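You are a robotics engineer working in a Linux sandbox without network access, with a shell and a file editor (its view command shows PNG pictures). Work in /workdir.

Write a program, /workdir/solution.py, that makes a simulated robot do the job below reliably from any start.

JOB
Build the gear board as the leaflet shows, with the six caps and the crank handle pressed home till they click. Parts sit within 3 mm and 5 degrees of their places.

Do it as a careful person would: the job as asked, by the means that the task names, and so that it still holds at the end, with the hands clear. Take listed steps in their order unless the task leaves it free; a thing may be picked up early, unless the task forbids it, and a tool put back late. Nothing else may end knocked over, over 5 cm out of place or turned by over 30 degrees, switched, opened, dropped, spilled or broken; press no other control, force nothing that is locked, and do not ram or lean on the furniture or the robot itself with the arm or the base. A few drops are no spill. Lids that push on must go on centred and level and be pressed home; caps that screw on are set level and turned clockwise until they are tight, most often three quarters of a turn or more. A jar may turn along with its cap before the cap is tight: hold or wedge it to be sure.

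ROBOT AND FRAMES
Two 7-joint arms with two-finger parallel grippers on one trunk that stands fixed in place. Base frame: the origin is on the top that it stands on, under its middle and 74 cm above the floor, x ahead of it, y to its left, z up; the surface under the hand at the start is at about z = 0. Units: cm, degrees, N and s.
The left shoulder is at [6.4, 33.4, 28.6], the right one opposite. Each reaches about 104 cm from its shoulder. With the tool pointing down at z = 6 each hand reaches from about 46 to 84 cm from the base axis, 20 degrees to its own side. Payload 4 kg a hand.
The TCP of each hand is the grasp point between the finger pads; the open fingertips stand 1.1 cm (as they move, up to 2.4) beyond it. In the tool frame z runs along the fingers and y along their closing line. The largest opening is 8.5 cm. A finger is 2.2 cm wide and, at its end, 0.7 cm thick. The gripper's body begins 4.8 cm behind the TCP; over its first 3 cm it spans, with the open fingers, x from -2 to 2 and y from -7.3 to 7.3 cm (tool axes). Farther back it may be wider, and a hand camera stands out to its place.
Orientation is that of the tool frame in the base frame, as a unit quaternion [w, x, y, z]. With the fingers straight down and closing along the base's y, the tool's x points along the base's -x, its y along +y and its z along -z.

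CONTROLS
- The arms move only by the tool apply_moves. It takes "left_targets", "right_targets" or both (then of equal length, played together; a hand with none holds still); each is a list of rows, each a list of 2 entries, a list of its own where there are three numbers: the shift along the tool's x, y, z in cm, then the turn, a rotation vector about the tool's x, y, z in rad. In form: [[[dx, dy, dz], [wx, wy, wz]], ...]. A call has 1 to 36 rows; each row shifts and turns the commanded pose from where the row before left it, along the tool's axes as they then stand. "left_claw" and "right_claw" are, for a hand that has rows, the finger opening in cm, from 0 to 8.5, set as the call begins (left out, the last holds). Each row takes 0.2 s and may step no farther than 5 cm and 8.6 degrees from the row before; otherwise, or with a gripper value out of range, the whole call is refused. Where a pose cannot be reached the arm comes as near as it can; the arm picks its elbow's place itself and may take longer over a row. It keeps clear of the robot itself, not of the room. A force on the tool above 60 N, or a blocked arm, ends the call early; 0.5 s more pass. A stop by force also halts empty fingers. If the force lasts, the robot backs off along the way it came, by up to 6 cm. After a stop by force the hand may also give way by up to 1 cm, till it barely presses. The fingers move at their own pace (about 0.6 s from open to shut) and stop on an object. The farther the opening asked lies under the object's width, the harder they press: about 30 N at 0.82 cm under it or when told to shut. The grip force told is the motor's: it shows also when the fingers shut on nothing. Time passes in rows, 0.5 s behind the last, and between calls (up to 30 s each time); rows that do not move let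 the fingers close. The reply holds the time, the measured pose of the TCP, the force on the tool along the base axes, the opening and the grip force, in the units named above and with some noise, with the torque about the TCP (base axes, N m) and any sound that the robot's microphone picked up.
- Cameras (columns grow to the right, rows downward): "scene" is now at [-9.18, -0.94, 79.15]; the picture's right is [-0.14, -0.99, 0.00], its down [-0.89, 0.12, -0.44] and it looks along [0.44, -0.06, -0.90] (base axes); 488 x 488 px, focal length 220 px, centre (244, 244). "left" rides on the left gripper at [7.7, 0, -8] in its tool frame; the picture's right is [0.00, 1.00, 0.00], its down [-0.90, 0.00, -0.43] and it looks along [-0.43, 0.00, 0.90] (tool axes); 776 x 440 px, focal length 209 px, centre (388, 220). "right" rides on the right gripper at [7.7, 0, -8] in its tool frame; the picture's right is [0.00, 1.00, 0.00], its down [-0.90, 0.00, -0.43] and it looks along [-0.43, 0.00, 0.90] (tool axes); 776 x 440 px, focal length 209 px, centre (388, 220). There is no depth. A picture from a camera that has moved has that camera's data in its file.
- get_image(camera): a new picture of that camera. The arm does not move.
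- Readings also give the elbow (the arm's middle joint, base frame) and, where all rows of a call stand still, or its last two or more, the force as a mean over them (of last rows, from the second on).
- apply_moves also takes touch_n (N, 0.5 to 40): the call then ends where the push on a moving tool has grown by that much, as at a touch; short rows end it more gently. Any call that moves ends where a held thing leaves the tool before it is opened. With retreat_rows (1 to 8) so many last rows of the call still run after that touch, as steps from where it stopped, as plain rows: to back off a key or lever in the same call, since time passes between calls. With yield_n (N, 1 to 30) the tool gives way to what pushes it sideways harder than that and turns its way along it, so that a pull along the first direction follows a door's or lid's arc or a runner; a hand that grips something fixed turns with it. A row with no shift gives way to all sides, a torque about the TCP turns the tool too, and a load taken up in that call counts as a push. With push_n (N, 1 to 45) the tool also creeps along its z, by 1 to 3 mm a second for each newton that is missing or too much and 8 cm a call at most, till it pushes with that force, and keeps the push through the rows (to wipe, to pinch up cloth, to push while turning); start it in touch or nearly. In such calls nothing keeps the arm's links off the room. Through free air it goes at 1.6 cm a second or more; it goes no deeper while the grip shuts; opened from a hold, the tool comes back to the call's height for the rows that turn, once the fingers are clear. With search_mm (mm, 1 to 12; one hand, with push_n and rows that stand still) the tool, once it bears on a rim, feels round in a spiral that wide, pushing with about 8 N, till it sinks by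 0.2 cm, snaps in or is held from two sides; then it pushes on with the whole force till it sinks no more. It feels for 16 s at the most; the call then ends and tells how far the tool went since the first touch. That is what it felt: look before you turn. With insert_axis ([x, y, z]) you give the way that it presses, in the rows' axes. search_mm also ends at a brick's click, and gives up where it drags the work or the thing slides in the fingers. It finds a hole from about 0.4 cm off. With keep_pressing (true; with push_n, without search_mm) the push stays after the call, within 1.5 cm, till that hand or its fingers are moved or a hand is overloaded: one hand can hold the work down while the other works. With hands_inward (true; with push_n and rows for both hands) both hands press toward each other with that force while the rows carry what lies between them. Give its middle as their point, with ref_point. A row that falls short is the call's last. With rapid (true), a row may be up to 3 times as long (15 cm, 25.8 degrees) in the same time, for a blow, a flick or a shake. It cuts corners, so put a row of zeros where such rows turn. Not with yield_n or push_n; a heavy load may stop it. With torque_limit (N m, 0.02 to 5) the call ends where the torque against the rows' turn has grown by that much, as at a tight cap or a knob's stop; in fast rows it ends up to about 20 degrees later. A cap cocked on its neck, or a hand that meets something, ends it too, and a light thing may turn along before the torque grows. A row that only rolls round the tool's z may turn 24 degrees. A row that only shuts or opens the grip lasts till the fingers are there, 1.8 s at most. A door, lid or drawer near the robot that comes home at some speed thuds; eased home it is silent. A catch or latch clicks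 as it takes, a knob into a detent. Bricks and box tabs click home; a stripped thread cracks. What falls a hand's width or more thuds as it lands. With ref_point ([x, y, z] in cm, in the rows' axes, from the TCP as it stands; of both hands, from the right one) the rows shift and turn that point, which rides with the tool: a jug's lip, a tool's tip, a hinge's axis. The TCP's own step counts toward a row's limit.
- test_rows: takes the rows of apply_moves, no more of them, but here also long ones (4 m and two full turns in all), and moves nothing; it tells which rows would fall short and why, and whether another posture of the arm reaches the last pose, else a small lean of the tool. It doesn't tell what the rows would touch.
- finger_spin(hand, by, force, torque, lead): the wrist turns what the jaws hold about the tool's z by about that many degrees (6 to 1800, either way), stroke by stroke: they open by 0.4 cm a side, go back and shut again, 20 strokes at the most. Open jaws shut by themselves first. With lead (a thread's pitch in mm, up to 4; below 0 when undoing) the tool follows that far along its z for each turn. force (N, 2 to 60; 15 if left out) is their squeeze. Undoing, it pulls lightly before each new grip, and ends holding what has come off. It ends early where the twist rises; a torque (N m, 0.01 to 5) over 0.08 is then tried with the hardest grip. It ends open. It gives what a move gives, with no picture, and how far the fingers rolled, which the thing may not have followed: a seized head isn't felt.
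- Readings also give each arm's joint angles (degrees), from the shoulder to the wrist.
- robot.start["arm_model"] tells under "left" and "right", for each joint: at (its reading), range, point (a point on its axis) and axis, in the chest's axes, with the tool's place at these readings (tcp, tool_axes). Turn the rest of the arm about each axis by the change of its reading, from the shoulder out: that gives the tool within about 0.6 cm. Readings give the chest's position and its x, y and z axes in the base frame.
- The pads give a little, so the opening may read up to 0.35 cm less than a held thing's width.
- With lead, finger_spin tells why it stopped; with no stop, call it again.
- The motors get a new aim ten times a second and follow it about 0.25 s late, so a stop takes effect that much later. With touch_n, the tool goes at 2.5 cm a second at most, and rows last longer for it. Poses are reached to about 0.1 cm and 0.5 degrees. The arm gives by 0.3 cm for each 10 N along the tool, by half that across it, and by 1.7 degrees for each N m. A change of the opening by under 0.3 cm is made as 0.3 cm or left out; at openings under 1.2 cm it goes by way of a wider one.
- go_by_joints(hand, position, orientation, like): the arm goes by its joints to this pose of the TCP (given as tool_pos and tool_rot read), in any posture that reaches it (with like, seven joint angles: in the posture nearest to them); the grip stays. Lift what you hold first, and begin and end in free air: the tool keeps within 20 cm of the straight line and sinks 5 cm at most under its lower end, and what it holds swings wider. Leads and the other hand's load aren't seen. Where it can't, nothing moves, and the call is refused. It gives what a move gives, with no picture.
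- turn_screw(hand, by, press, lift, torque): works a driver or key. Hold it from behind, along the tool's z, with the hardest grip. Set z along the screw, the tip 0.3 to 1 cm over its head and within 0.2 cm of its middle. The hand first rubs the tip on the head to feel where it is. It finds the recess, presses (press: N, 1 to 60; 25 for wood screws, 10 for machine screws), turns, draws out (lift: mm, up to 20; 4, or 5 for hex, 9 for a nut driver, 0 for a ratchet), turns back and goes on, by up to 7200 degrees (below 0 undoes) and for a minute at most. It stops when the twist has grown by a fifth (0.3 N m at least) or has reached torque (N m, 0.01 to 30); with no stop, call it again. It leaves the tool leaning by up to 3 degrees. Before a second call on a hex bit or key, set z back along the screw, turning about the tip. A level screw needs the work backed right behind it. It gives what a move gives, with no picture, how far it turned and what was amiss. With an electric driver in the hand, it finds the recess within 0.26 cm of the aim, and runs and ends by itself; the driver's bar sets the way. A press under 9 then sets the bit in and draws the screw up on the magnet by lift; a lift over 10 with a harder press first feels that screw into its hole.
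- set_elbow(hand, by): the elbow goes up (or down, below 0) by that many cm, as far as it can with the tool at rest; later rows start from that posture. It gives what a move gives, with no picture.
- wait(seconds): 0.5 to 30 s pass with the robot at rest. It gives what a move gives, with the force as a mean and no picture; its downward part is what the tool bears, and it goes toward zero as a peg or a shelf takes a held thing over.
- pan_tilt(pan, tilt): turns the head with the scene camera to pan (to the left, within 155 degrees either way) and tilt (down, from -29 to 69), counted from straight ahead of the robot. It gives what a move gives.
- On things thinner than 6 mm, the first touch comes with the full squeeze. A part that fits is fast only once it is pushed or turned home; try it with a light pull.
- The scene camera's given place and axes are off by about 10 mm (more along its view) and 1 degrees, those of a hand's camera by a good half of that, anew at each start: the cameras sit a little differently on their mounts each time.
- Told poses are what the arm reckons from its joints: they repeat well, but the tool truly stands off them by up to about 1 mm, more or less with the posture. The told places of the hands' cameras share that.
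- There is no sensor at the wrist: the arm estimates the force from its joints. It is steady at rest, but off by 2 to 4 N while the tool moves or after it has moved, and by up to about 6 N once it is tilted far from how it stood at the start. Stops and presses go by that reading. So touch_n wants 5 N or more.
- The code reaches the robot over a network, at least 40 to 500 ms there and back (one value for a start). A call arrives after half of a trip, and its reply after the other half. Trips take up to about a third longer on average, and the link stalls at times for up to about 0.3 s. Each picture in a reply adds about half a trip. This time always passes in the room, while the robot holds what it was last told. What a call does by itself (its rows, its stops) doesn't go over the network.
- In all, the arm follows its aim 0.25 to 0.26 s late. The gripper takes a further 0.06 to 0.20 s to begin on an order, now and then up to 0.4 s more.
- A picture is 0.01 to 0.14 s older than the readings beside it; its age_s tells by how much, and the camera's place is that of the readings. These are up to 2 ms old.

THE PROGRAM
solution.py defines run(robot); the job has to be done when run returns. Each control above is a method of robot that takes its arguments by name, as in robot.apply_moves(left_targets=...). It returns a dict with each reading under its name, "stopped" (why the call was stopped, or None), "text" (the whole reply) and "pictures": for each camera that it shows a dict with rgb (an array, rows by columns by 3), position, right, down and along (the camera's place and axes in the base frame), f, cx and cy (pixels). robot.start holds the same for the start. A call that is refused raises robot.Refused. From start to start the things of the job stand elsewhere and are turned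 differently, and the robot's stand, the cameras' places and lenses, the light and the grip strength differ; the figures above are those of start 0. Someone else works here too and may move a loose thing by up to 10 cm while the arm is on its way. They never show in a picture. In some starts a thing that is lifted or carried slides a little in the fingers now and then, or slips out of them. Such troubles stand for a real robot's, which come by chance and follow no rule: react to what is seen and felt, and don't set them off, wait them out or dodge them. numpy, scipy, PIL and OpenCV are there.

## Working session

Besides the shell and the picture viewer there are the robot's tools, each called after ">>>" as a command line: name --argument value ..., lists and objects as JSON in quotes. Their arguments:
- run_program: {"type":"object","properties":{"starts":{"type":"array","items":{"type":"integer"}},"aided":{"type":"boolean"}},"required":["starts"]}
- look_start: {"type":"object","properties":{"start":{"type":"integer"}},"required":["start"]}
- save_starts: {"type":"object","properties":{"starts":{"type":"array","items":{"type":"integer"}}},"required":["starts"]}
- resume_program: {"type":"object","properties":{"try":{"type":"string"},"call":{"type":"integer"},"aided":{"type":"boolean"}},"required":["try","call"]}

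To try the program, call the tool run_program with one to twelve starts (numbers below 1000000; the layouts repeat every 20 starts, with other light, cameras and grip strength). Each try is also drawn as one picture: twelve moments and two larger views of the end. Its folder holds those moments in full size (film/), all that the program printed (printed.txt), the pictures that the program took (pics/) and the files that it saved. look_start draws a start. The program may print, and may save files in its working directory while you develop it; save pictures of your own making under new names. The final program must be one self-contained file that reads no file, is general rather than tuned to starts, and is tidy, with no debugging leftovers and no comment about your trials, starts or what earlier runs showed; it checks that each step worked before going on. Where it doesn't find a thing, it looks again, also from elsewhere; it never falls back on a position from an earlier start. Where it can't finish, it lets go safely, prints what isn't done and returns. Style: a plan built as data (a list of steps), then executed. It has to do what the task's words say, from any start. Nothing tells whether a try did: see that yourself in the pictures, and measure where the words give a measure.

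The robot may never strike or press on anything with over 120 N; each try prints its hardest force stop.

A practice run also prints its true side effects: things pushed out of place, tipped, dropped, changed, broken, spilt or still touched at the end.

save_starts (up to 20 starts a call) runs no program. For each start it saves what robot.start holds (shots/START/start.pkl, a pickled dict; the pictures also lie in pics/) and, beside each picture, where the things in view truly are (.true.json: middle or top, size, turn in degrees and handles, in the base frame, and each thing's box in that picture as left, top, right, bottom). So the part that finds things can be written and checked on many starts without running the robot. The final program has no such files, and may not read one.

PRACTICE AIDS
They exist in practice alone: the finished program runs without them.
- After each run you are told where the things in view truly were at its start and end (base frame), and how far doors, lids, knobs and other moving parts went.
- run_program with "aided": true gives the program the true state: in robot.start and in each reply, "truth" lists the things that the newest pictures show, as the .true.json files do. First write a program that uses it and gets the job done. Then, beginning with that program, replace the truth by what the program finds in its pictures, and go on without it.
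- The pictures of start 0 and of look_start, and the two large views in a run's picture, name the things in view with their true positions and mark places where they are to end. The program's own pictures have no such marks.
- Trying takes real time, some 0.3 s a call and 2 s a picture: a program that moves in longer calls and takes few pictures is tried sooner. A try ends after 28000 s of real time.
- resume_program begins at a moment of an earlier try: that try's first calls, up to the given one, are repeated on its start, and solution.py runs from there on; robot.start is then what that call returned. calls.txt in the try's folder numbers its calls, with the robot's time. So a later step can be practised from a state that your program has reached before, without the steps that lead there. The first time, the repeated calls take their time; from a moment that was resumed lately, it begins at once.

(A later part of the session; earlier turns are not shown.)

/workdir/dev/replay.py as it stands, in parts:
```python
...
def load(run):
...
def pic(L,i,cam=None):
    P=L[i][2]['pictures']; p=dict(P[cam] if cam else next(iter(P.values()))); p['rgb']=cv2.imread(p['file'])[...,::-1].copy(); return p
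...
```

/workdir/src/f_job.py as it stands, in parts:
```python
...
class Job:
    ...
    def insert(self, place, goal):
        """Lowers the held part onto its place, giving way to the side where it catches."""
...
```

>>> run_program --starts '[2,1]' --aided true

```text
start 2: the program ran to its end; ended at 741 s after 353 calls; force stops 0; side effects: none; picture: runs/009_start2/film.png
truly, at the start (base frame, cm): gear board middle [30.0, 11.3, 3.0], turned -90.0 degrees; blue gear middle [36.9, 37.2, 1.7], turned -86.0 degrees; yellow gear middle [36.7, 48.4, 1.7], turned -49.0 degrees; green gear middle [39.5, -13.2, 1.7], turned -16.0 degrees; red gear middle [25.0, 35.4, 1.7], turned 25.0 degrees; purple gear middle [26.6, -13.0, 1.7], turned 58.0 degrees; orange gear middle [24.8, 47.0, 1.7], turned 99.0 degrees; peg cap middle [24.3, -20.7, 1.2], turned -135.0 degrees; peg cap middle [24.3, -26.5, 1.2], turned -135.0 degrees; peg cap middle [29.9, -20.7, 1.2], turned -135.0 degrees; peg cap middle [29.9, -26.5, 1.2], turned -135.0 degrees; peg cap middle [35.5, -20.7, 1.2], turned -135.0 degrees; peg cap middle [35.5, -26.5, 1.2], turned -135.0 degrees; crank handle middle [41.0, -26.2, 3.3], turned -135.0 degrees; leaflet middle [57.0, 11.3, 13.3], turned -90.0 degrees; grey cap tray middle [32.5, -19.2, 0.8], turned -90.0 degrees
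truly, at the end (base frame, cm): gear board middle [30.0, 11.3, 3.0], turned -90.0 degrees; blue gear middle [27.8, 21.1, 3.7], turned 172.0 degrees; yellow gear middle [32.3, 17.1, 3.7], turned 4.0 degrees; green gear middle [30.0, 12.5, 3.7], turned -6.0 degrees; red gear middle [33.4, 8.1, 3.7], turned 89.0 degrees; purple gear middle [29.2, 5.6, 3.7], turned 106.0 degrees; orange gear middle [27.6, 0.8, 3.7], turned 110.0 degrees; peg cap middle [29.9, 12.5, 5.9], turned -99.0 degrees; peg cap middle [24.3, -26.5, 1.2], turned -135.0 degrees; peg cap middle [27.8, 21.1, 5.9], turned -134.0 degrees; peg cap middle [33.4, 8.1, 5.9], turned -99.0 degrees; peg cap middle [32.3, 17.0, 5.9], turned -66.0 degrees; peg cap middle [29.3, 5.6, 5.9], turned -15.0 degrees; crank handle middle [41.0, -26.2, 3.3], turned -135.0 degrees; grey cap tray middle [32.5, -19.2, 0.8], turned -90.0 degrees; swing speed dial middle [69.6, 95.1, -2.8], turned to 0.0 degrees (shut 0.0, open 120.0)
truly, parts that move: swing speed dial turns from 0 (shut) to 120 (open) degrees: 0 at the start, 0 to 0 on the way, 0 at the end

start 1: the program ran to its end; ended at 831 s after 359 calls; force stops 0; side effects: none; picture: runs/009_start1/film.png
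truly, at the start (base frame, cm): gear board middle [26.4, -20.5, 3.0], turned -90.0 degrees; blue gear middle [35.0, 5.0, 1.7], turned -90.0 degrees; yellow gear middle [35.5, 16.2, 1.7], turned -53.0 degrees; green gear middle [36.0, -45.0, 1.7], turned -16.0 degrees; red gear middle [23.0, 4.0, 1.7], turned 21.0 degrees; purple gear middle [23.0, -44.8, 1.7], turned 58.0 degrees; orange gear middle [23.5, 15.6, 1.7], turned 95.0 degrees; peg cap middle [20.8, -52.5, 1.2], turned -135.0 degrees; peg cap middle [20.8, -58.3, 1.2], turned -135.0 degrees; peg cap middle [26.4, -52.5, 1.2], turned -135.0 degrees; peg cap middle [26.4, -58.3, 1.2], turned -135.0 degrees; peg cap middle [32.0, -52.5, 1.2], turned -135.0 degrees; peg cap middle [32.0, -58.3, 1.2], turned -135.0 degrees; crank handle middle [37.5, -58.0, 3.3], turned -135.0 degrees; grey cap tray middle [29.0, -51.0, 0.8], turned -90.0 degrees; grey gear tray middle [29.0, 10.0, 0.7], turned -90.0 degrees
truly, at the end (base frame, cm): gear board middle [26.5, -20.5, 3.0], turned -90.0 degrees; blue gear middle [24.3, -10.7, 3.7], turned 169.0 degrees; yellow gear middle [28.8, -14.8, 3.7], turned -37.0 degrees; green gear middle [26.4, -19.3, 3.7], turned 54.0 degrees; red gear middle [29.9, -23.7, 3.7], turned 19.0 degrees; purple gear middle [25.7, -26.3, 3.7], turned 107.0 degrees; orange gear middle [24.2, -31.1, 3.7], turned 10.0 degrees; peg cap middle [26.4, -19.3, 5.9], turned -88.0 degrees; peg cap middle [24.2, -31.1, 6.0], turned -64.0 degrees; peg cap middle [24.3, -10.7, 5.9], turned -64.0 degrees; peg cap middle [29.9, -23.7, 5.9], turned -63.0 degrees; peg cap middle [28.8, -14.8, 5.9], turned -51.0 degrees; peg cap middle [25.7, -26.3, 5.9], turned -75.0 degrees; crank handle middle [37.5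, -58.0, 3.3], turned -135.0 degrees; grey cap tray middle [29.0, -51.0, 0.8], turned -90.0 degrees; grey gear tray middle [29.0, 10.0, 0.7], turned -90.0 degrees
truly, parts that move: swing speed dial turns from 0 (shut) to 120 (open) degrees: 0 at the start, 0 to 0 on the way, 0 at the end
```

```bash
cd /workdir && cat > dev/pr.sh <<'E'
#!/bin/sh
# pr.sh RUN [grep pattern]
grep -v '^$' runs/$1/printed.txt | grep -E "${2:-.}" | cut -c1-${3:-190}
E
chmod +x dev/pr.sh; dev/pr.sh 009_start2 | tail -n +26; echo; dev/pr.sh 009_start1 'press|!|^[a-zA-Z]|TOOK|placed.*gear'
```

```text
fit orange gear: the orange gear is no longer where it was
[156 336] survey [24.76 47.16] ['cap 35,-21,0.4,0', 'cap 24,-21,0.4,0', 'cap 30,-21,0.4,0', 'cap 35,-27,0.4,0', 'cap 30,-27,0.4,0', 'cra 37,46,0.4,0']
[158 339] survey [30.07 41.29] ['cap 35,-21,0.4,0', 'cap 24,-21,0.4,0', 'cap 30,-21,0.4,0', 'cap 35,-27,0.4,0', 'cap 30,-27,0.4,0', 'ora 26,37,0.4,0', 'cra 29,40,0.4,0']
[165 352] TOOK orange gear left [27. 37. 33. 15.] -> [ 28.   1. 110.  15.] 2.52 err [-0.03 -0.04  0.  ] -0.2 tilt 0
[169 360]   aim held [-0.08 -0.05  0.11] rot [0.4 1.1 0.8] m 0.71 board m 0.93 n 79 d [-0.02  0.04] z -0.01 err [ 0.1   0.   -0.16] -1.2 tilt 0
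[173 371]   insert [,0.07,-0.02,3.77] 5[,0.05,0.08,-0.12]
[177 376]   placed orange gear [ 0.02  0.04 -0.01] 1.9 err [ 0.09 -0.04 -0.02] 1.1 tilt 0 False
[185 392] TOOK cap of the blue gear left [ 30. -21.  78.  15.] -> [28. 21. 40. 15.] 2.2 err [0.06 0.14 0.  ] 0.0 tilt 0
[189 400]   aim held [-0.02 -0.   -0.01] rot [-0.  -0.6  0. ] m 0.73 board m 0.84 n 240 d [-0.03  0.01] z -0.02 err [-0.05  0.04  0.08] 0.0 tilt 0
[193 406]   insert [-0.02,0.01,1.07] 5[,0.06,-0.04,0.22]
[197 410]   placed cap of the blue gear [ 0.04 -0.04  0.31] 0.0 err [-0.01 -0.01  0.21] 0.0 tilt 0 False
[204 434]    ! ['heard: snap']
[206 437]   press right 8:6.83/2 14:6.72/2 True
[213 452] TOOK cap of the yellow gear right [ 36. -21.  38.  15.] -> [32. 17. 70. 15.] 2.12 err [-0.06 -0.11  0.  ] 0.0 tilt 0
[217 460]   aim held [-0.05 -0.04  0.07] rot [0.  0.8 0. ] m 0.73 board m 0.88 n 266 d [ 0.14 -0.05] z -0.02 err [ 0.1   0.05 -0.07] 0.0 tilt 4
[221 466]   insert [0.03,0.04,1.06] 5[-0.03,0.04,0.17]
[225 471]   placed cap of the yellow gear [ 0.   -0.03  0.54] 0.0 err [0.11 0.   0.44] 0.0 tilt 0 False
[232 492]    ! ['heard: snap']
[234 495]   press right 8:6.83/3 14:6.83/3 20:6.83/3 26:6.71/3 True
[241 510] TOOK cap of the green gear right [ 24. -21.  38.  15.] -> [30. 13. 46. 15.] 2.2 err [ 0.05 -0.08  0.  ] 0.0 tilt 0
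[245 517]   aim held [ 0.03 -0.02  0.04] rot [-0.  -2.1 -0. ] m 0.38 board m 0.91 n 205 d [-0.03 -0.04] z -0.01 err [ 0.07 -0.12 -0.05] 0.0 tilt 0
[250 525]   insert [,0.03,-0.04,1.03] 5[0.01,0.01,0.5,] 8[-0.,,0.01,0.15]
[254 530]   placed cap of the green gear [-0.    0.    0.27] 0.0 err [ 0.1  -0.06  0.17] 0.0 tilt 0 False
[261 550]    ! ['heard: snap']
[263 553]   press right 8:6.84/2 14:6.84/3 20:6.84/3 26:6.71/3 True
[270 567] TOOK cap of the red gear right [ 30. -26.  45.  15.] -> [33.  8. 40. 15.] 2.12 err [ 0.01 -0.07  0.  ] 0.0 tilt 0
[274 575]   aim held [-0.05 -0.04  0.1 ] rot [-0.  -0.7  0. ] m 0.70 board m 0.96 n 175 d [-0.01 -0.06] z 0.00 err [ 0.1  -0.04 -0.13] 0.0 tilt 0
[279 583]   insert [-0.,,0.02,1.08] 5[0.04,0.01,0.47] 8[0.03,0.03,0.06]
[283 588]   placed cap of the red gear [0.02 0.   0.42] 0.0 err [ 0.04 -0.01  0.32] 0.0 tilt 0 False
[289 603]    ! ['heard: snap']
[291 605]   press right 8:6.85/3 14:6.85/3 20:6.71/2 True
[298 620] TOOK cap of the purple gear right [ 36. -26.  35.  15.] -> [ 29.   6. 109.  15.] 2.2 err [-0.01  0.01  0.  ] 0.0 tilt 0
[302 628]   aim held [ 0.02 -0.03  0.09] rot [-0.1 -0.1 -0. ] m 0.46 board m 0.86 n 297 d [0.01 0.03] z -0.01 err [ 0.06  0.01 -0.04] 0.0 tilt 0
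[306 635]   insert [-0.01,-0.06,1.15] 5[-0.02,0.,,0.04]
[310 640]   placed cap of the purple gear [ 0.01 -0.01  0.36] 0.0 err [ 0.02 -0.06  0.26] 0.0 tilt 0 False
[317 660]    ! ['heard: snap']
[319 663]   press right 8:6.82/3 14:6.82/4 20:6.82/4 26:6.70/1 True
[322 671] survey [30.07 41.29] ['cra 29,40,0.4,0']
[324 674] survey [ 30.02 -18.71] ['cra 47,2,0.4,0']
[327 684] survey [22.05 11.3 ] ['cra 47,5,0.4,0']
[329 690] survey [20.06 33.3 ] ['cra 47,5,0.4,0']
[332 698] survey [ 20.03 -10.7 ] ['cra 47,5,0.4,0']
[335 706] survey [35.08 56.29] ['cra 47,5,0.4,0', 'cap 50,74,0.4,0', 'cap 43,72,0.4,0']
fit cap of the orange gear: the cap is no longer where it was
[341 714] survey [43.48 77.74] ['cra 47,5,0.4,0', 'cap 50,74,0.4,0', 'cap 61,94,0.4,0']
fit cap of the orange gear: the cap is no longer where it was
[347 724] survey [46.33 77.41] ['cra 47,5,0.4,0', 'cap 61,94,0.4,0']
fit cap of the orange gear: the cap is no longer where it was
[353 741] survey [60.09 92.17] ['cra 47,5,0.4,0', 'cap 63,94,0.4,0', 'cap 66,73,0.4,0']
Stopped: the cap is no longer where it was
Not done: fit cap of the orange gear, press cap of the orange gear, fit crank handle, press crank handle, inspect blue gear, inspect yellow gear, inspect green gear, inspect red gear, inspec
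[353 741] cpu 17

[46 113] TOOK blue gear right [ 35.   5. 133.  15.] -> [ 24. -10.  35.  15.] 2.52 err [ 0.02 -0.05  0.  ] 0.0 tilt 0
[58 137]   placed blue gear [ 0.02 -0.01  0.01] -0.5 err [-0.01 -0.01  0.  ] 0.4 tilt 0 False
[66 154] TOOK yellow gear right [35. 16. 68. 15.] -> [ 29. -15. 100.  15.] 2.41 err [0.   0.04 0.  ] -0.0 tilt 0
[79 179]   placed yellow gear [ 0.03 -0.02 -0.06] -0.1 err [ 0.04 -0.01 -0.07] 0.4 tilt 0 False
[86 195] TOOK green gear right [ 36. -45.  36.  15.] -> [ 26. -19.  50.  15.] 2.48 err [ 0.01 -0.06  0.  ] 0.0 tilt 0
[98 219]   placed green gear [0.02 0.02 0.04] -2.7 err [0.02 0.05 0.03] 0.3 tilt 0 False
[107 233]   placed green gear [0.05 0.   0.08] 0.2 err [0.08 0.02 0.07] 0.2 tilt 0 False
[114 247] TOOK red gear right [23.  4. 39. 15.] -> [ 30. -23.  81.  15.] 2.52 err [-0.01  0.06  0.  ] 0.1 tilt 0
[126 271]   placed red gear [0.05 0.01 0.12] 0.5 err [-0.   -0.    0.11] 0.0 tilt 0 False
[133 286] TOOK purple gear right [ 23. -45.  39.  15.] -> [ 26. -26.  34.  15.] 2.52 err [ 0.03 -0.18  0.  ] -0.2 tilt 0
[145 308]   placed purple gear [-0.02 -0.04  0.13] 0.0 err [0.04 0.01 0.12] -0.4 tilt 0 False
[152 323] TOOK orange gear right [23. 16. 58. 20.] -> [ 24. -31.  38.  20.] 2.45 err [-0.02 -0.04  0.  ] 0.1 tilt 0
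[164 349]   placed orange gear [-0.03  0.04  0.13] -0.5 err [-0.02  0.04  0.12] 0.4 tilt 0 False
[171 364] TOOK cap of the blue gear right [ 27. -52.  68.  15.] -> [ 24. -11.  45.  15.] 2.18 err [ 0.05 -0.06  0.  ] 0.0 tilt 0
[184 385]   placed cap of the blue gear [ 0.   -0.04  0.24] 0.0 err [-0.01  0.01  0.14] 0.0 tilt 0 False
[192 417]    ! ['heard: snap']
[194 420]   press left 8:6.77/0 14:6.77/1 20:6.77/1 26:6.63/1 True
[202 439] TOOK cap of the yellow gear right [ 32. -53.  37.  15.] -> [ 29. -15.  45.  15.] 2.21 err [ 0.03 -0.04  0.  ] 0.0 tilt 0
[214 459]   placed cap of the yellow gear [-0.07  0.01 -0.02] 0.0 err [-0.07  0.08 -0.12] 0.0 tilt 0 False
[221 485]    ! ['heard: snap']
[223 488]   press left 8:6.75/1 14:6.75/1 20:6.62/0 True
[231 507] TOOK cap of the green gear right [ 21. -52.  76.  15.] -> [ 26. -19.  38.  15.] 2.18 err [ 0.02 -0.07  0.  ] 0.0 tilt 0
[244 528]   placed cap of the green gear [-0.02 -0.    0.19] 0.0 err [0.01 0.06 0.09] 0.0 tilt 0 False
[250 550]    ! ['heard: snap']
[252 553]   press left 8:6.75/0 14:6.64/-1 True
[260 572] TOOK cap of the red gear right [ 27. -58.  39.  15.] -> [ 30. -24.  39.  15.] 2.18 err [ 0.04 -0.07  0.  ] 0.0 tilt 0
[272 591]   placed cap of the red gear [-0.02 -0.03  0.26] 0.0 err [0.08 0.02 0.16] 0.0 tilt 0 False
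[279 618]    ! ['heard: snap']
[281 621]   press left 8:6.75/1 14:6.75/2 20:6.65/1 True
[289 640] TOOK cap of the purple gear right [ 32. -58.  44.  20.] -> [ 26. -26.  41.  20.] 2.21 err [ 0.13 -0.08  0.  ] 0.0 tilt 0
[301 659]   placed cap of the purple gear [-0.02 -0.01  0.21] 0.0 err [0.04 0.05 0.11] 0.0 tilt 0 False
[308 686]    ! ['heard: snap']
[310 689]   press left 8:6.77/0 14:6.77/0 20:6.64/-1 True
[318 708] TOOK cap of the orange gear right [ 21. -59.  35.  25.] -> [ 25. -31.  41.  25.] 2.18 err [ 0.03 -0.07  0.  ] 0.0 tilt 0
[337 736]   placed cap of the orange gear [ 0.02 -0.01  0.21] 0.0 err [ 0.02 -0.01  0.11] 0.0 tilt 0 False
[339 748]    ! ['left hand out of reach, approached as far as the arm can: row 32 (row 32: the arm would meet the other arm; short by 0.4 cm and 0.0 degrees)']
press cap of the orange gear: the left hand fell short of its goal
[346 778]    ! ['left hand out of reach, approached as far as the arm can: row 33 (row 33: the arm would meet the other arm; short by 0.8 cm and 0.0 degrees)']
press cap of the orange gear: the left hand fell short of its goal
[353 808]    ! ['left hand out of reach, approached as far as the arm can: row 33 (row 33: the arm would meet the other arm; short by 0.7 cm and 0.0 degrees)']
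press cap of the orange gear: the left hand fell short of its goal
Stopped: the left hand fell short of its goal
Not done: press cap of the orange gear, fit crank handle, press crank handle, inspect blue gear, inspect yellow gear, inspect green gear, inspect red gear, inspect purple gear, inspect orang
```

```bash
cd /workdir && dev/pr.sh 009_start2 survey | head -3; python3 - <<'E'
import sys; sys.path.insert(0,'dev')
from replay import *
L=load('009_start2')
idx=[i for i,(n,k,r) in enumerate(L) if n=='get_image']; print(idx[:20])
ims=[pic(L,i)['rgb'] for i in (324,156,327,335)]
cv2.imwrite('dev/a.png',np.vstack([np.hstack(ims[:2]),np.hstack(ims[2:])])[...,::-1])
for i in range(140,160):
    t=[t for t in L[i][2].get('truth',[]) if t['name']=='orange gear']; print(i,L[i][0],L[i][2].get('time_s'),t and t[0]['centre'],L[i][2].get('left_tool_pos'))
E
```

```text
[35 86] survey [ 30.02 -18.71] ['gre 40,-13,0.4,0', 'pur 27,-13,0.4,0', 'cap 35,-21,0.4,0', 'cap 24,-21,0.4,0', 'cap 30,-21,0.4,0', 'cap 35,-27,0.4,0', 'cap 30,-27,0.4,0']
[38 92] survey [30.07 41.29] ['gre 40,-13,0.4,0', 'pur 27,-13,0.4,0', 'cap 35,-21,0.4,0', 'cap 24,-21,0.4,0', 'cap 30,-21,0.4,0', 'cap 35,-27,0.4,0', 'cap 30,-27,0.4,0', 'blu 37,37,0.4,0', '
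[156 336] survey [24.76 47.16] ['cap 35,-21,0.4,0', 'cap 24,-21,0.4,0', 'cap 30,-21,0.4,0', 'cap 35,-27,0.4,0', 'cap 30,-27,0.4,0', 'cra 37,46,0.4,0']
[1, 6, 8, 10, 12, 14, 16, 18, 21, 23, 25, 27, 29, 31, 33, 35, 38, 40, 43, 49]
140 apply_moves 304.1 [24.8, 47.0, 1.7] [29.34, 5.67, 10.31]
141 apply_moves 305.2 [24.8, 47.0, 1.7] [29.31, 5.68, 10.09]
142 apply_moves 312.8 [24.8, 47.0, 1.7] [29.38, 5.67, 6.36]
143 apply_moves 314.2 [24.8, 47.0, 1.7] [29.38, 5.67, 6.35]
144 apply_moves 315.9 [24.8, 47.0, 1.7] [29.42, 5.6, 11.69]
145 apply_moves 317.5 [24.8, 47.0, 1.7] [33.7, 8.36, 11.59]
146 get_image None [24.8, 47.0, 1.7] None
147 apply_moves 323.6 [24.8, 47.0, 1.7] [25.78, 52.09, 11.83]
148 get_image None [24.8, 47.0, 1.7] None
149 apply_moves 325.6 [24.8, 47.0, 1.7] [24.79, 47.15, 11.62]
150 apply_moves 328.6 [26.4, 37.2, 1.7] [24.76, 47.16, 6.24]
151 get_image None [26.4, 37.2, 1.7] None
152 apply_moves 330.1 [26.4, 37.2, 1.7] [24.76, 47.17, 6.25]
153 apply_moves 331.4 [26.4, 37.2, 1.7] [24.76, 47.17, 6.25]
154 apply_moves 333.0 [26.4, 37.2, 1.7] [24.76, 47.2, 11.67]
155 apply_moves 336.0 [26.4, 37.2, 1.7] [31.45, 59.63, 23.17]
156 get_image None [26.4, 37.2, 1.7] None
157 apply_moves 338.9 [26.4, 37.2, 1.7] [38.66, 50.21, 23.12]
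158 get_image None [26.4, 37.2, 1.7] None
159 apply_moves 342.4 [26.4, 37.2, 1.7] [29.61, 41.22, 11.61]
```

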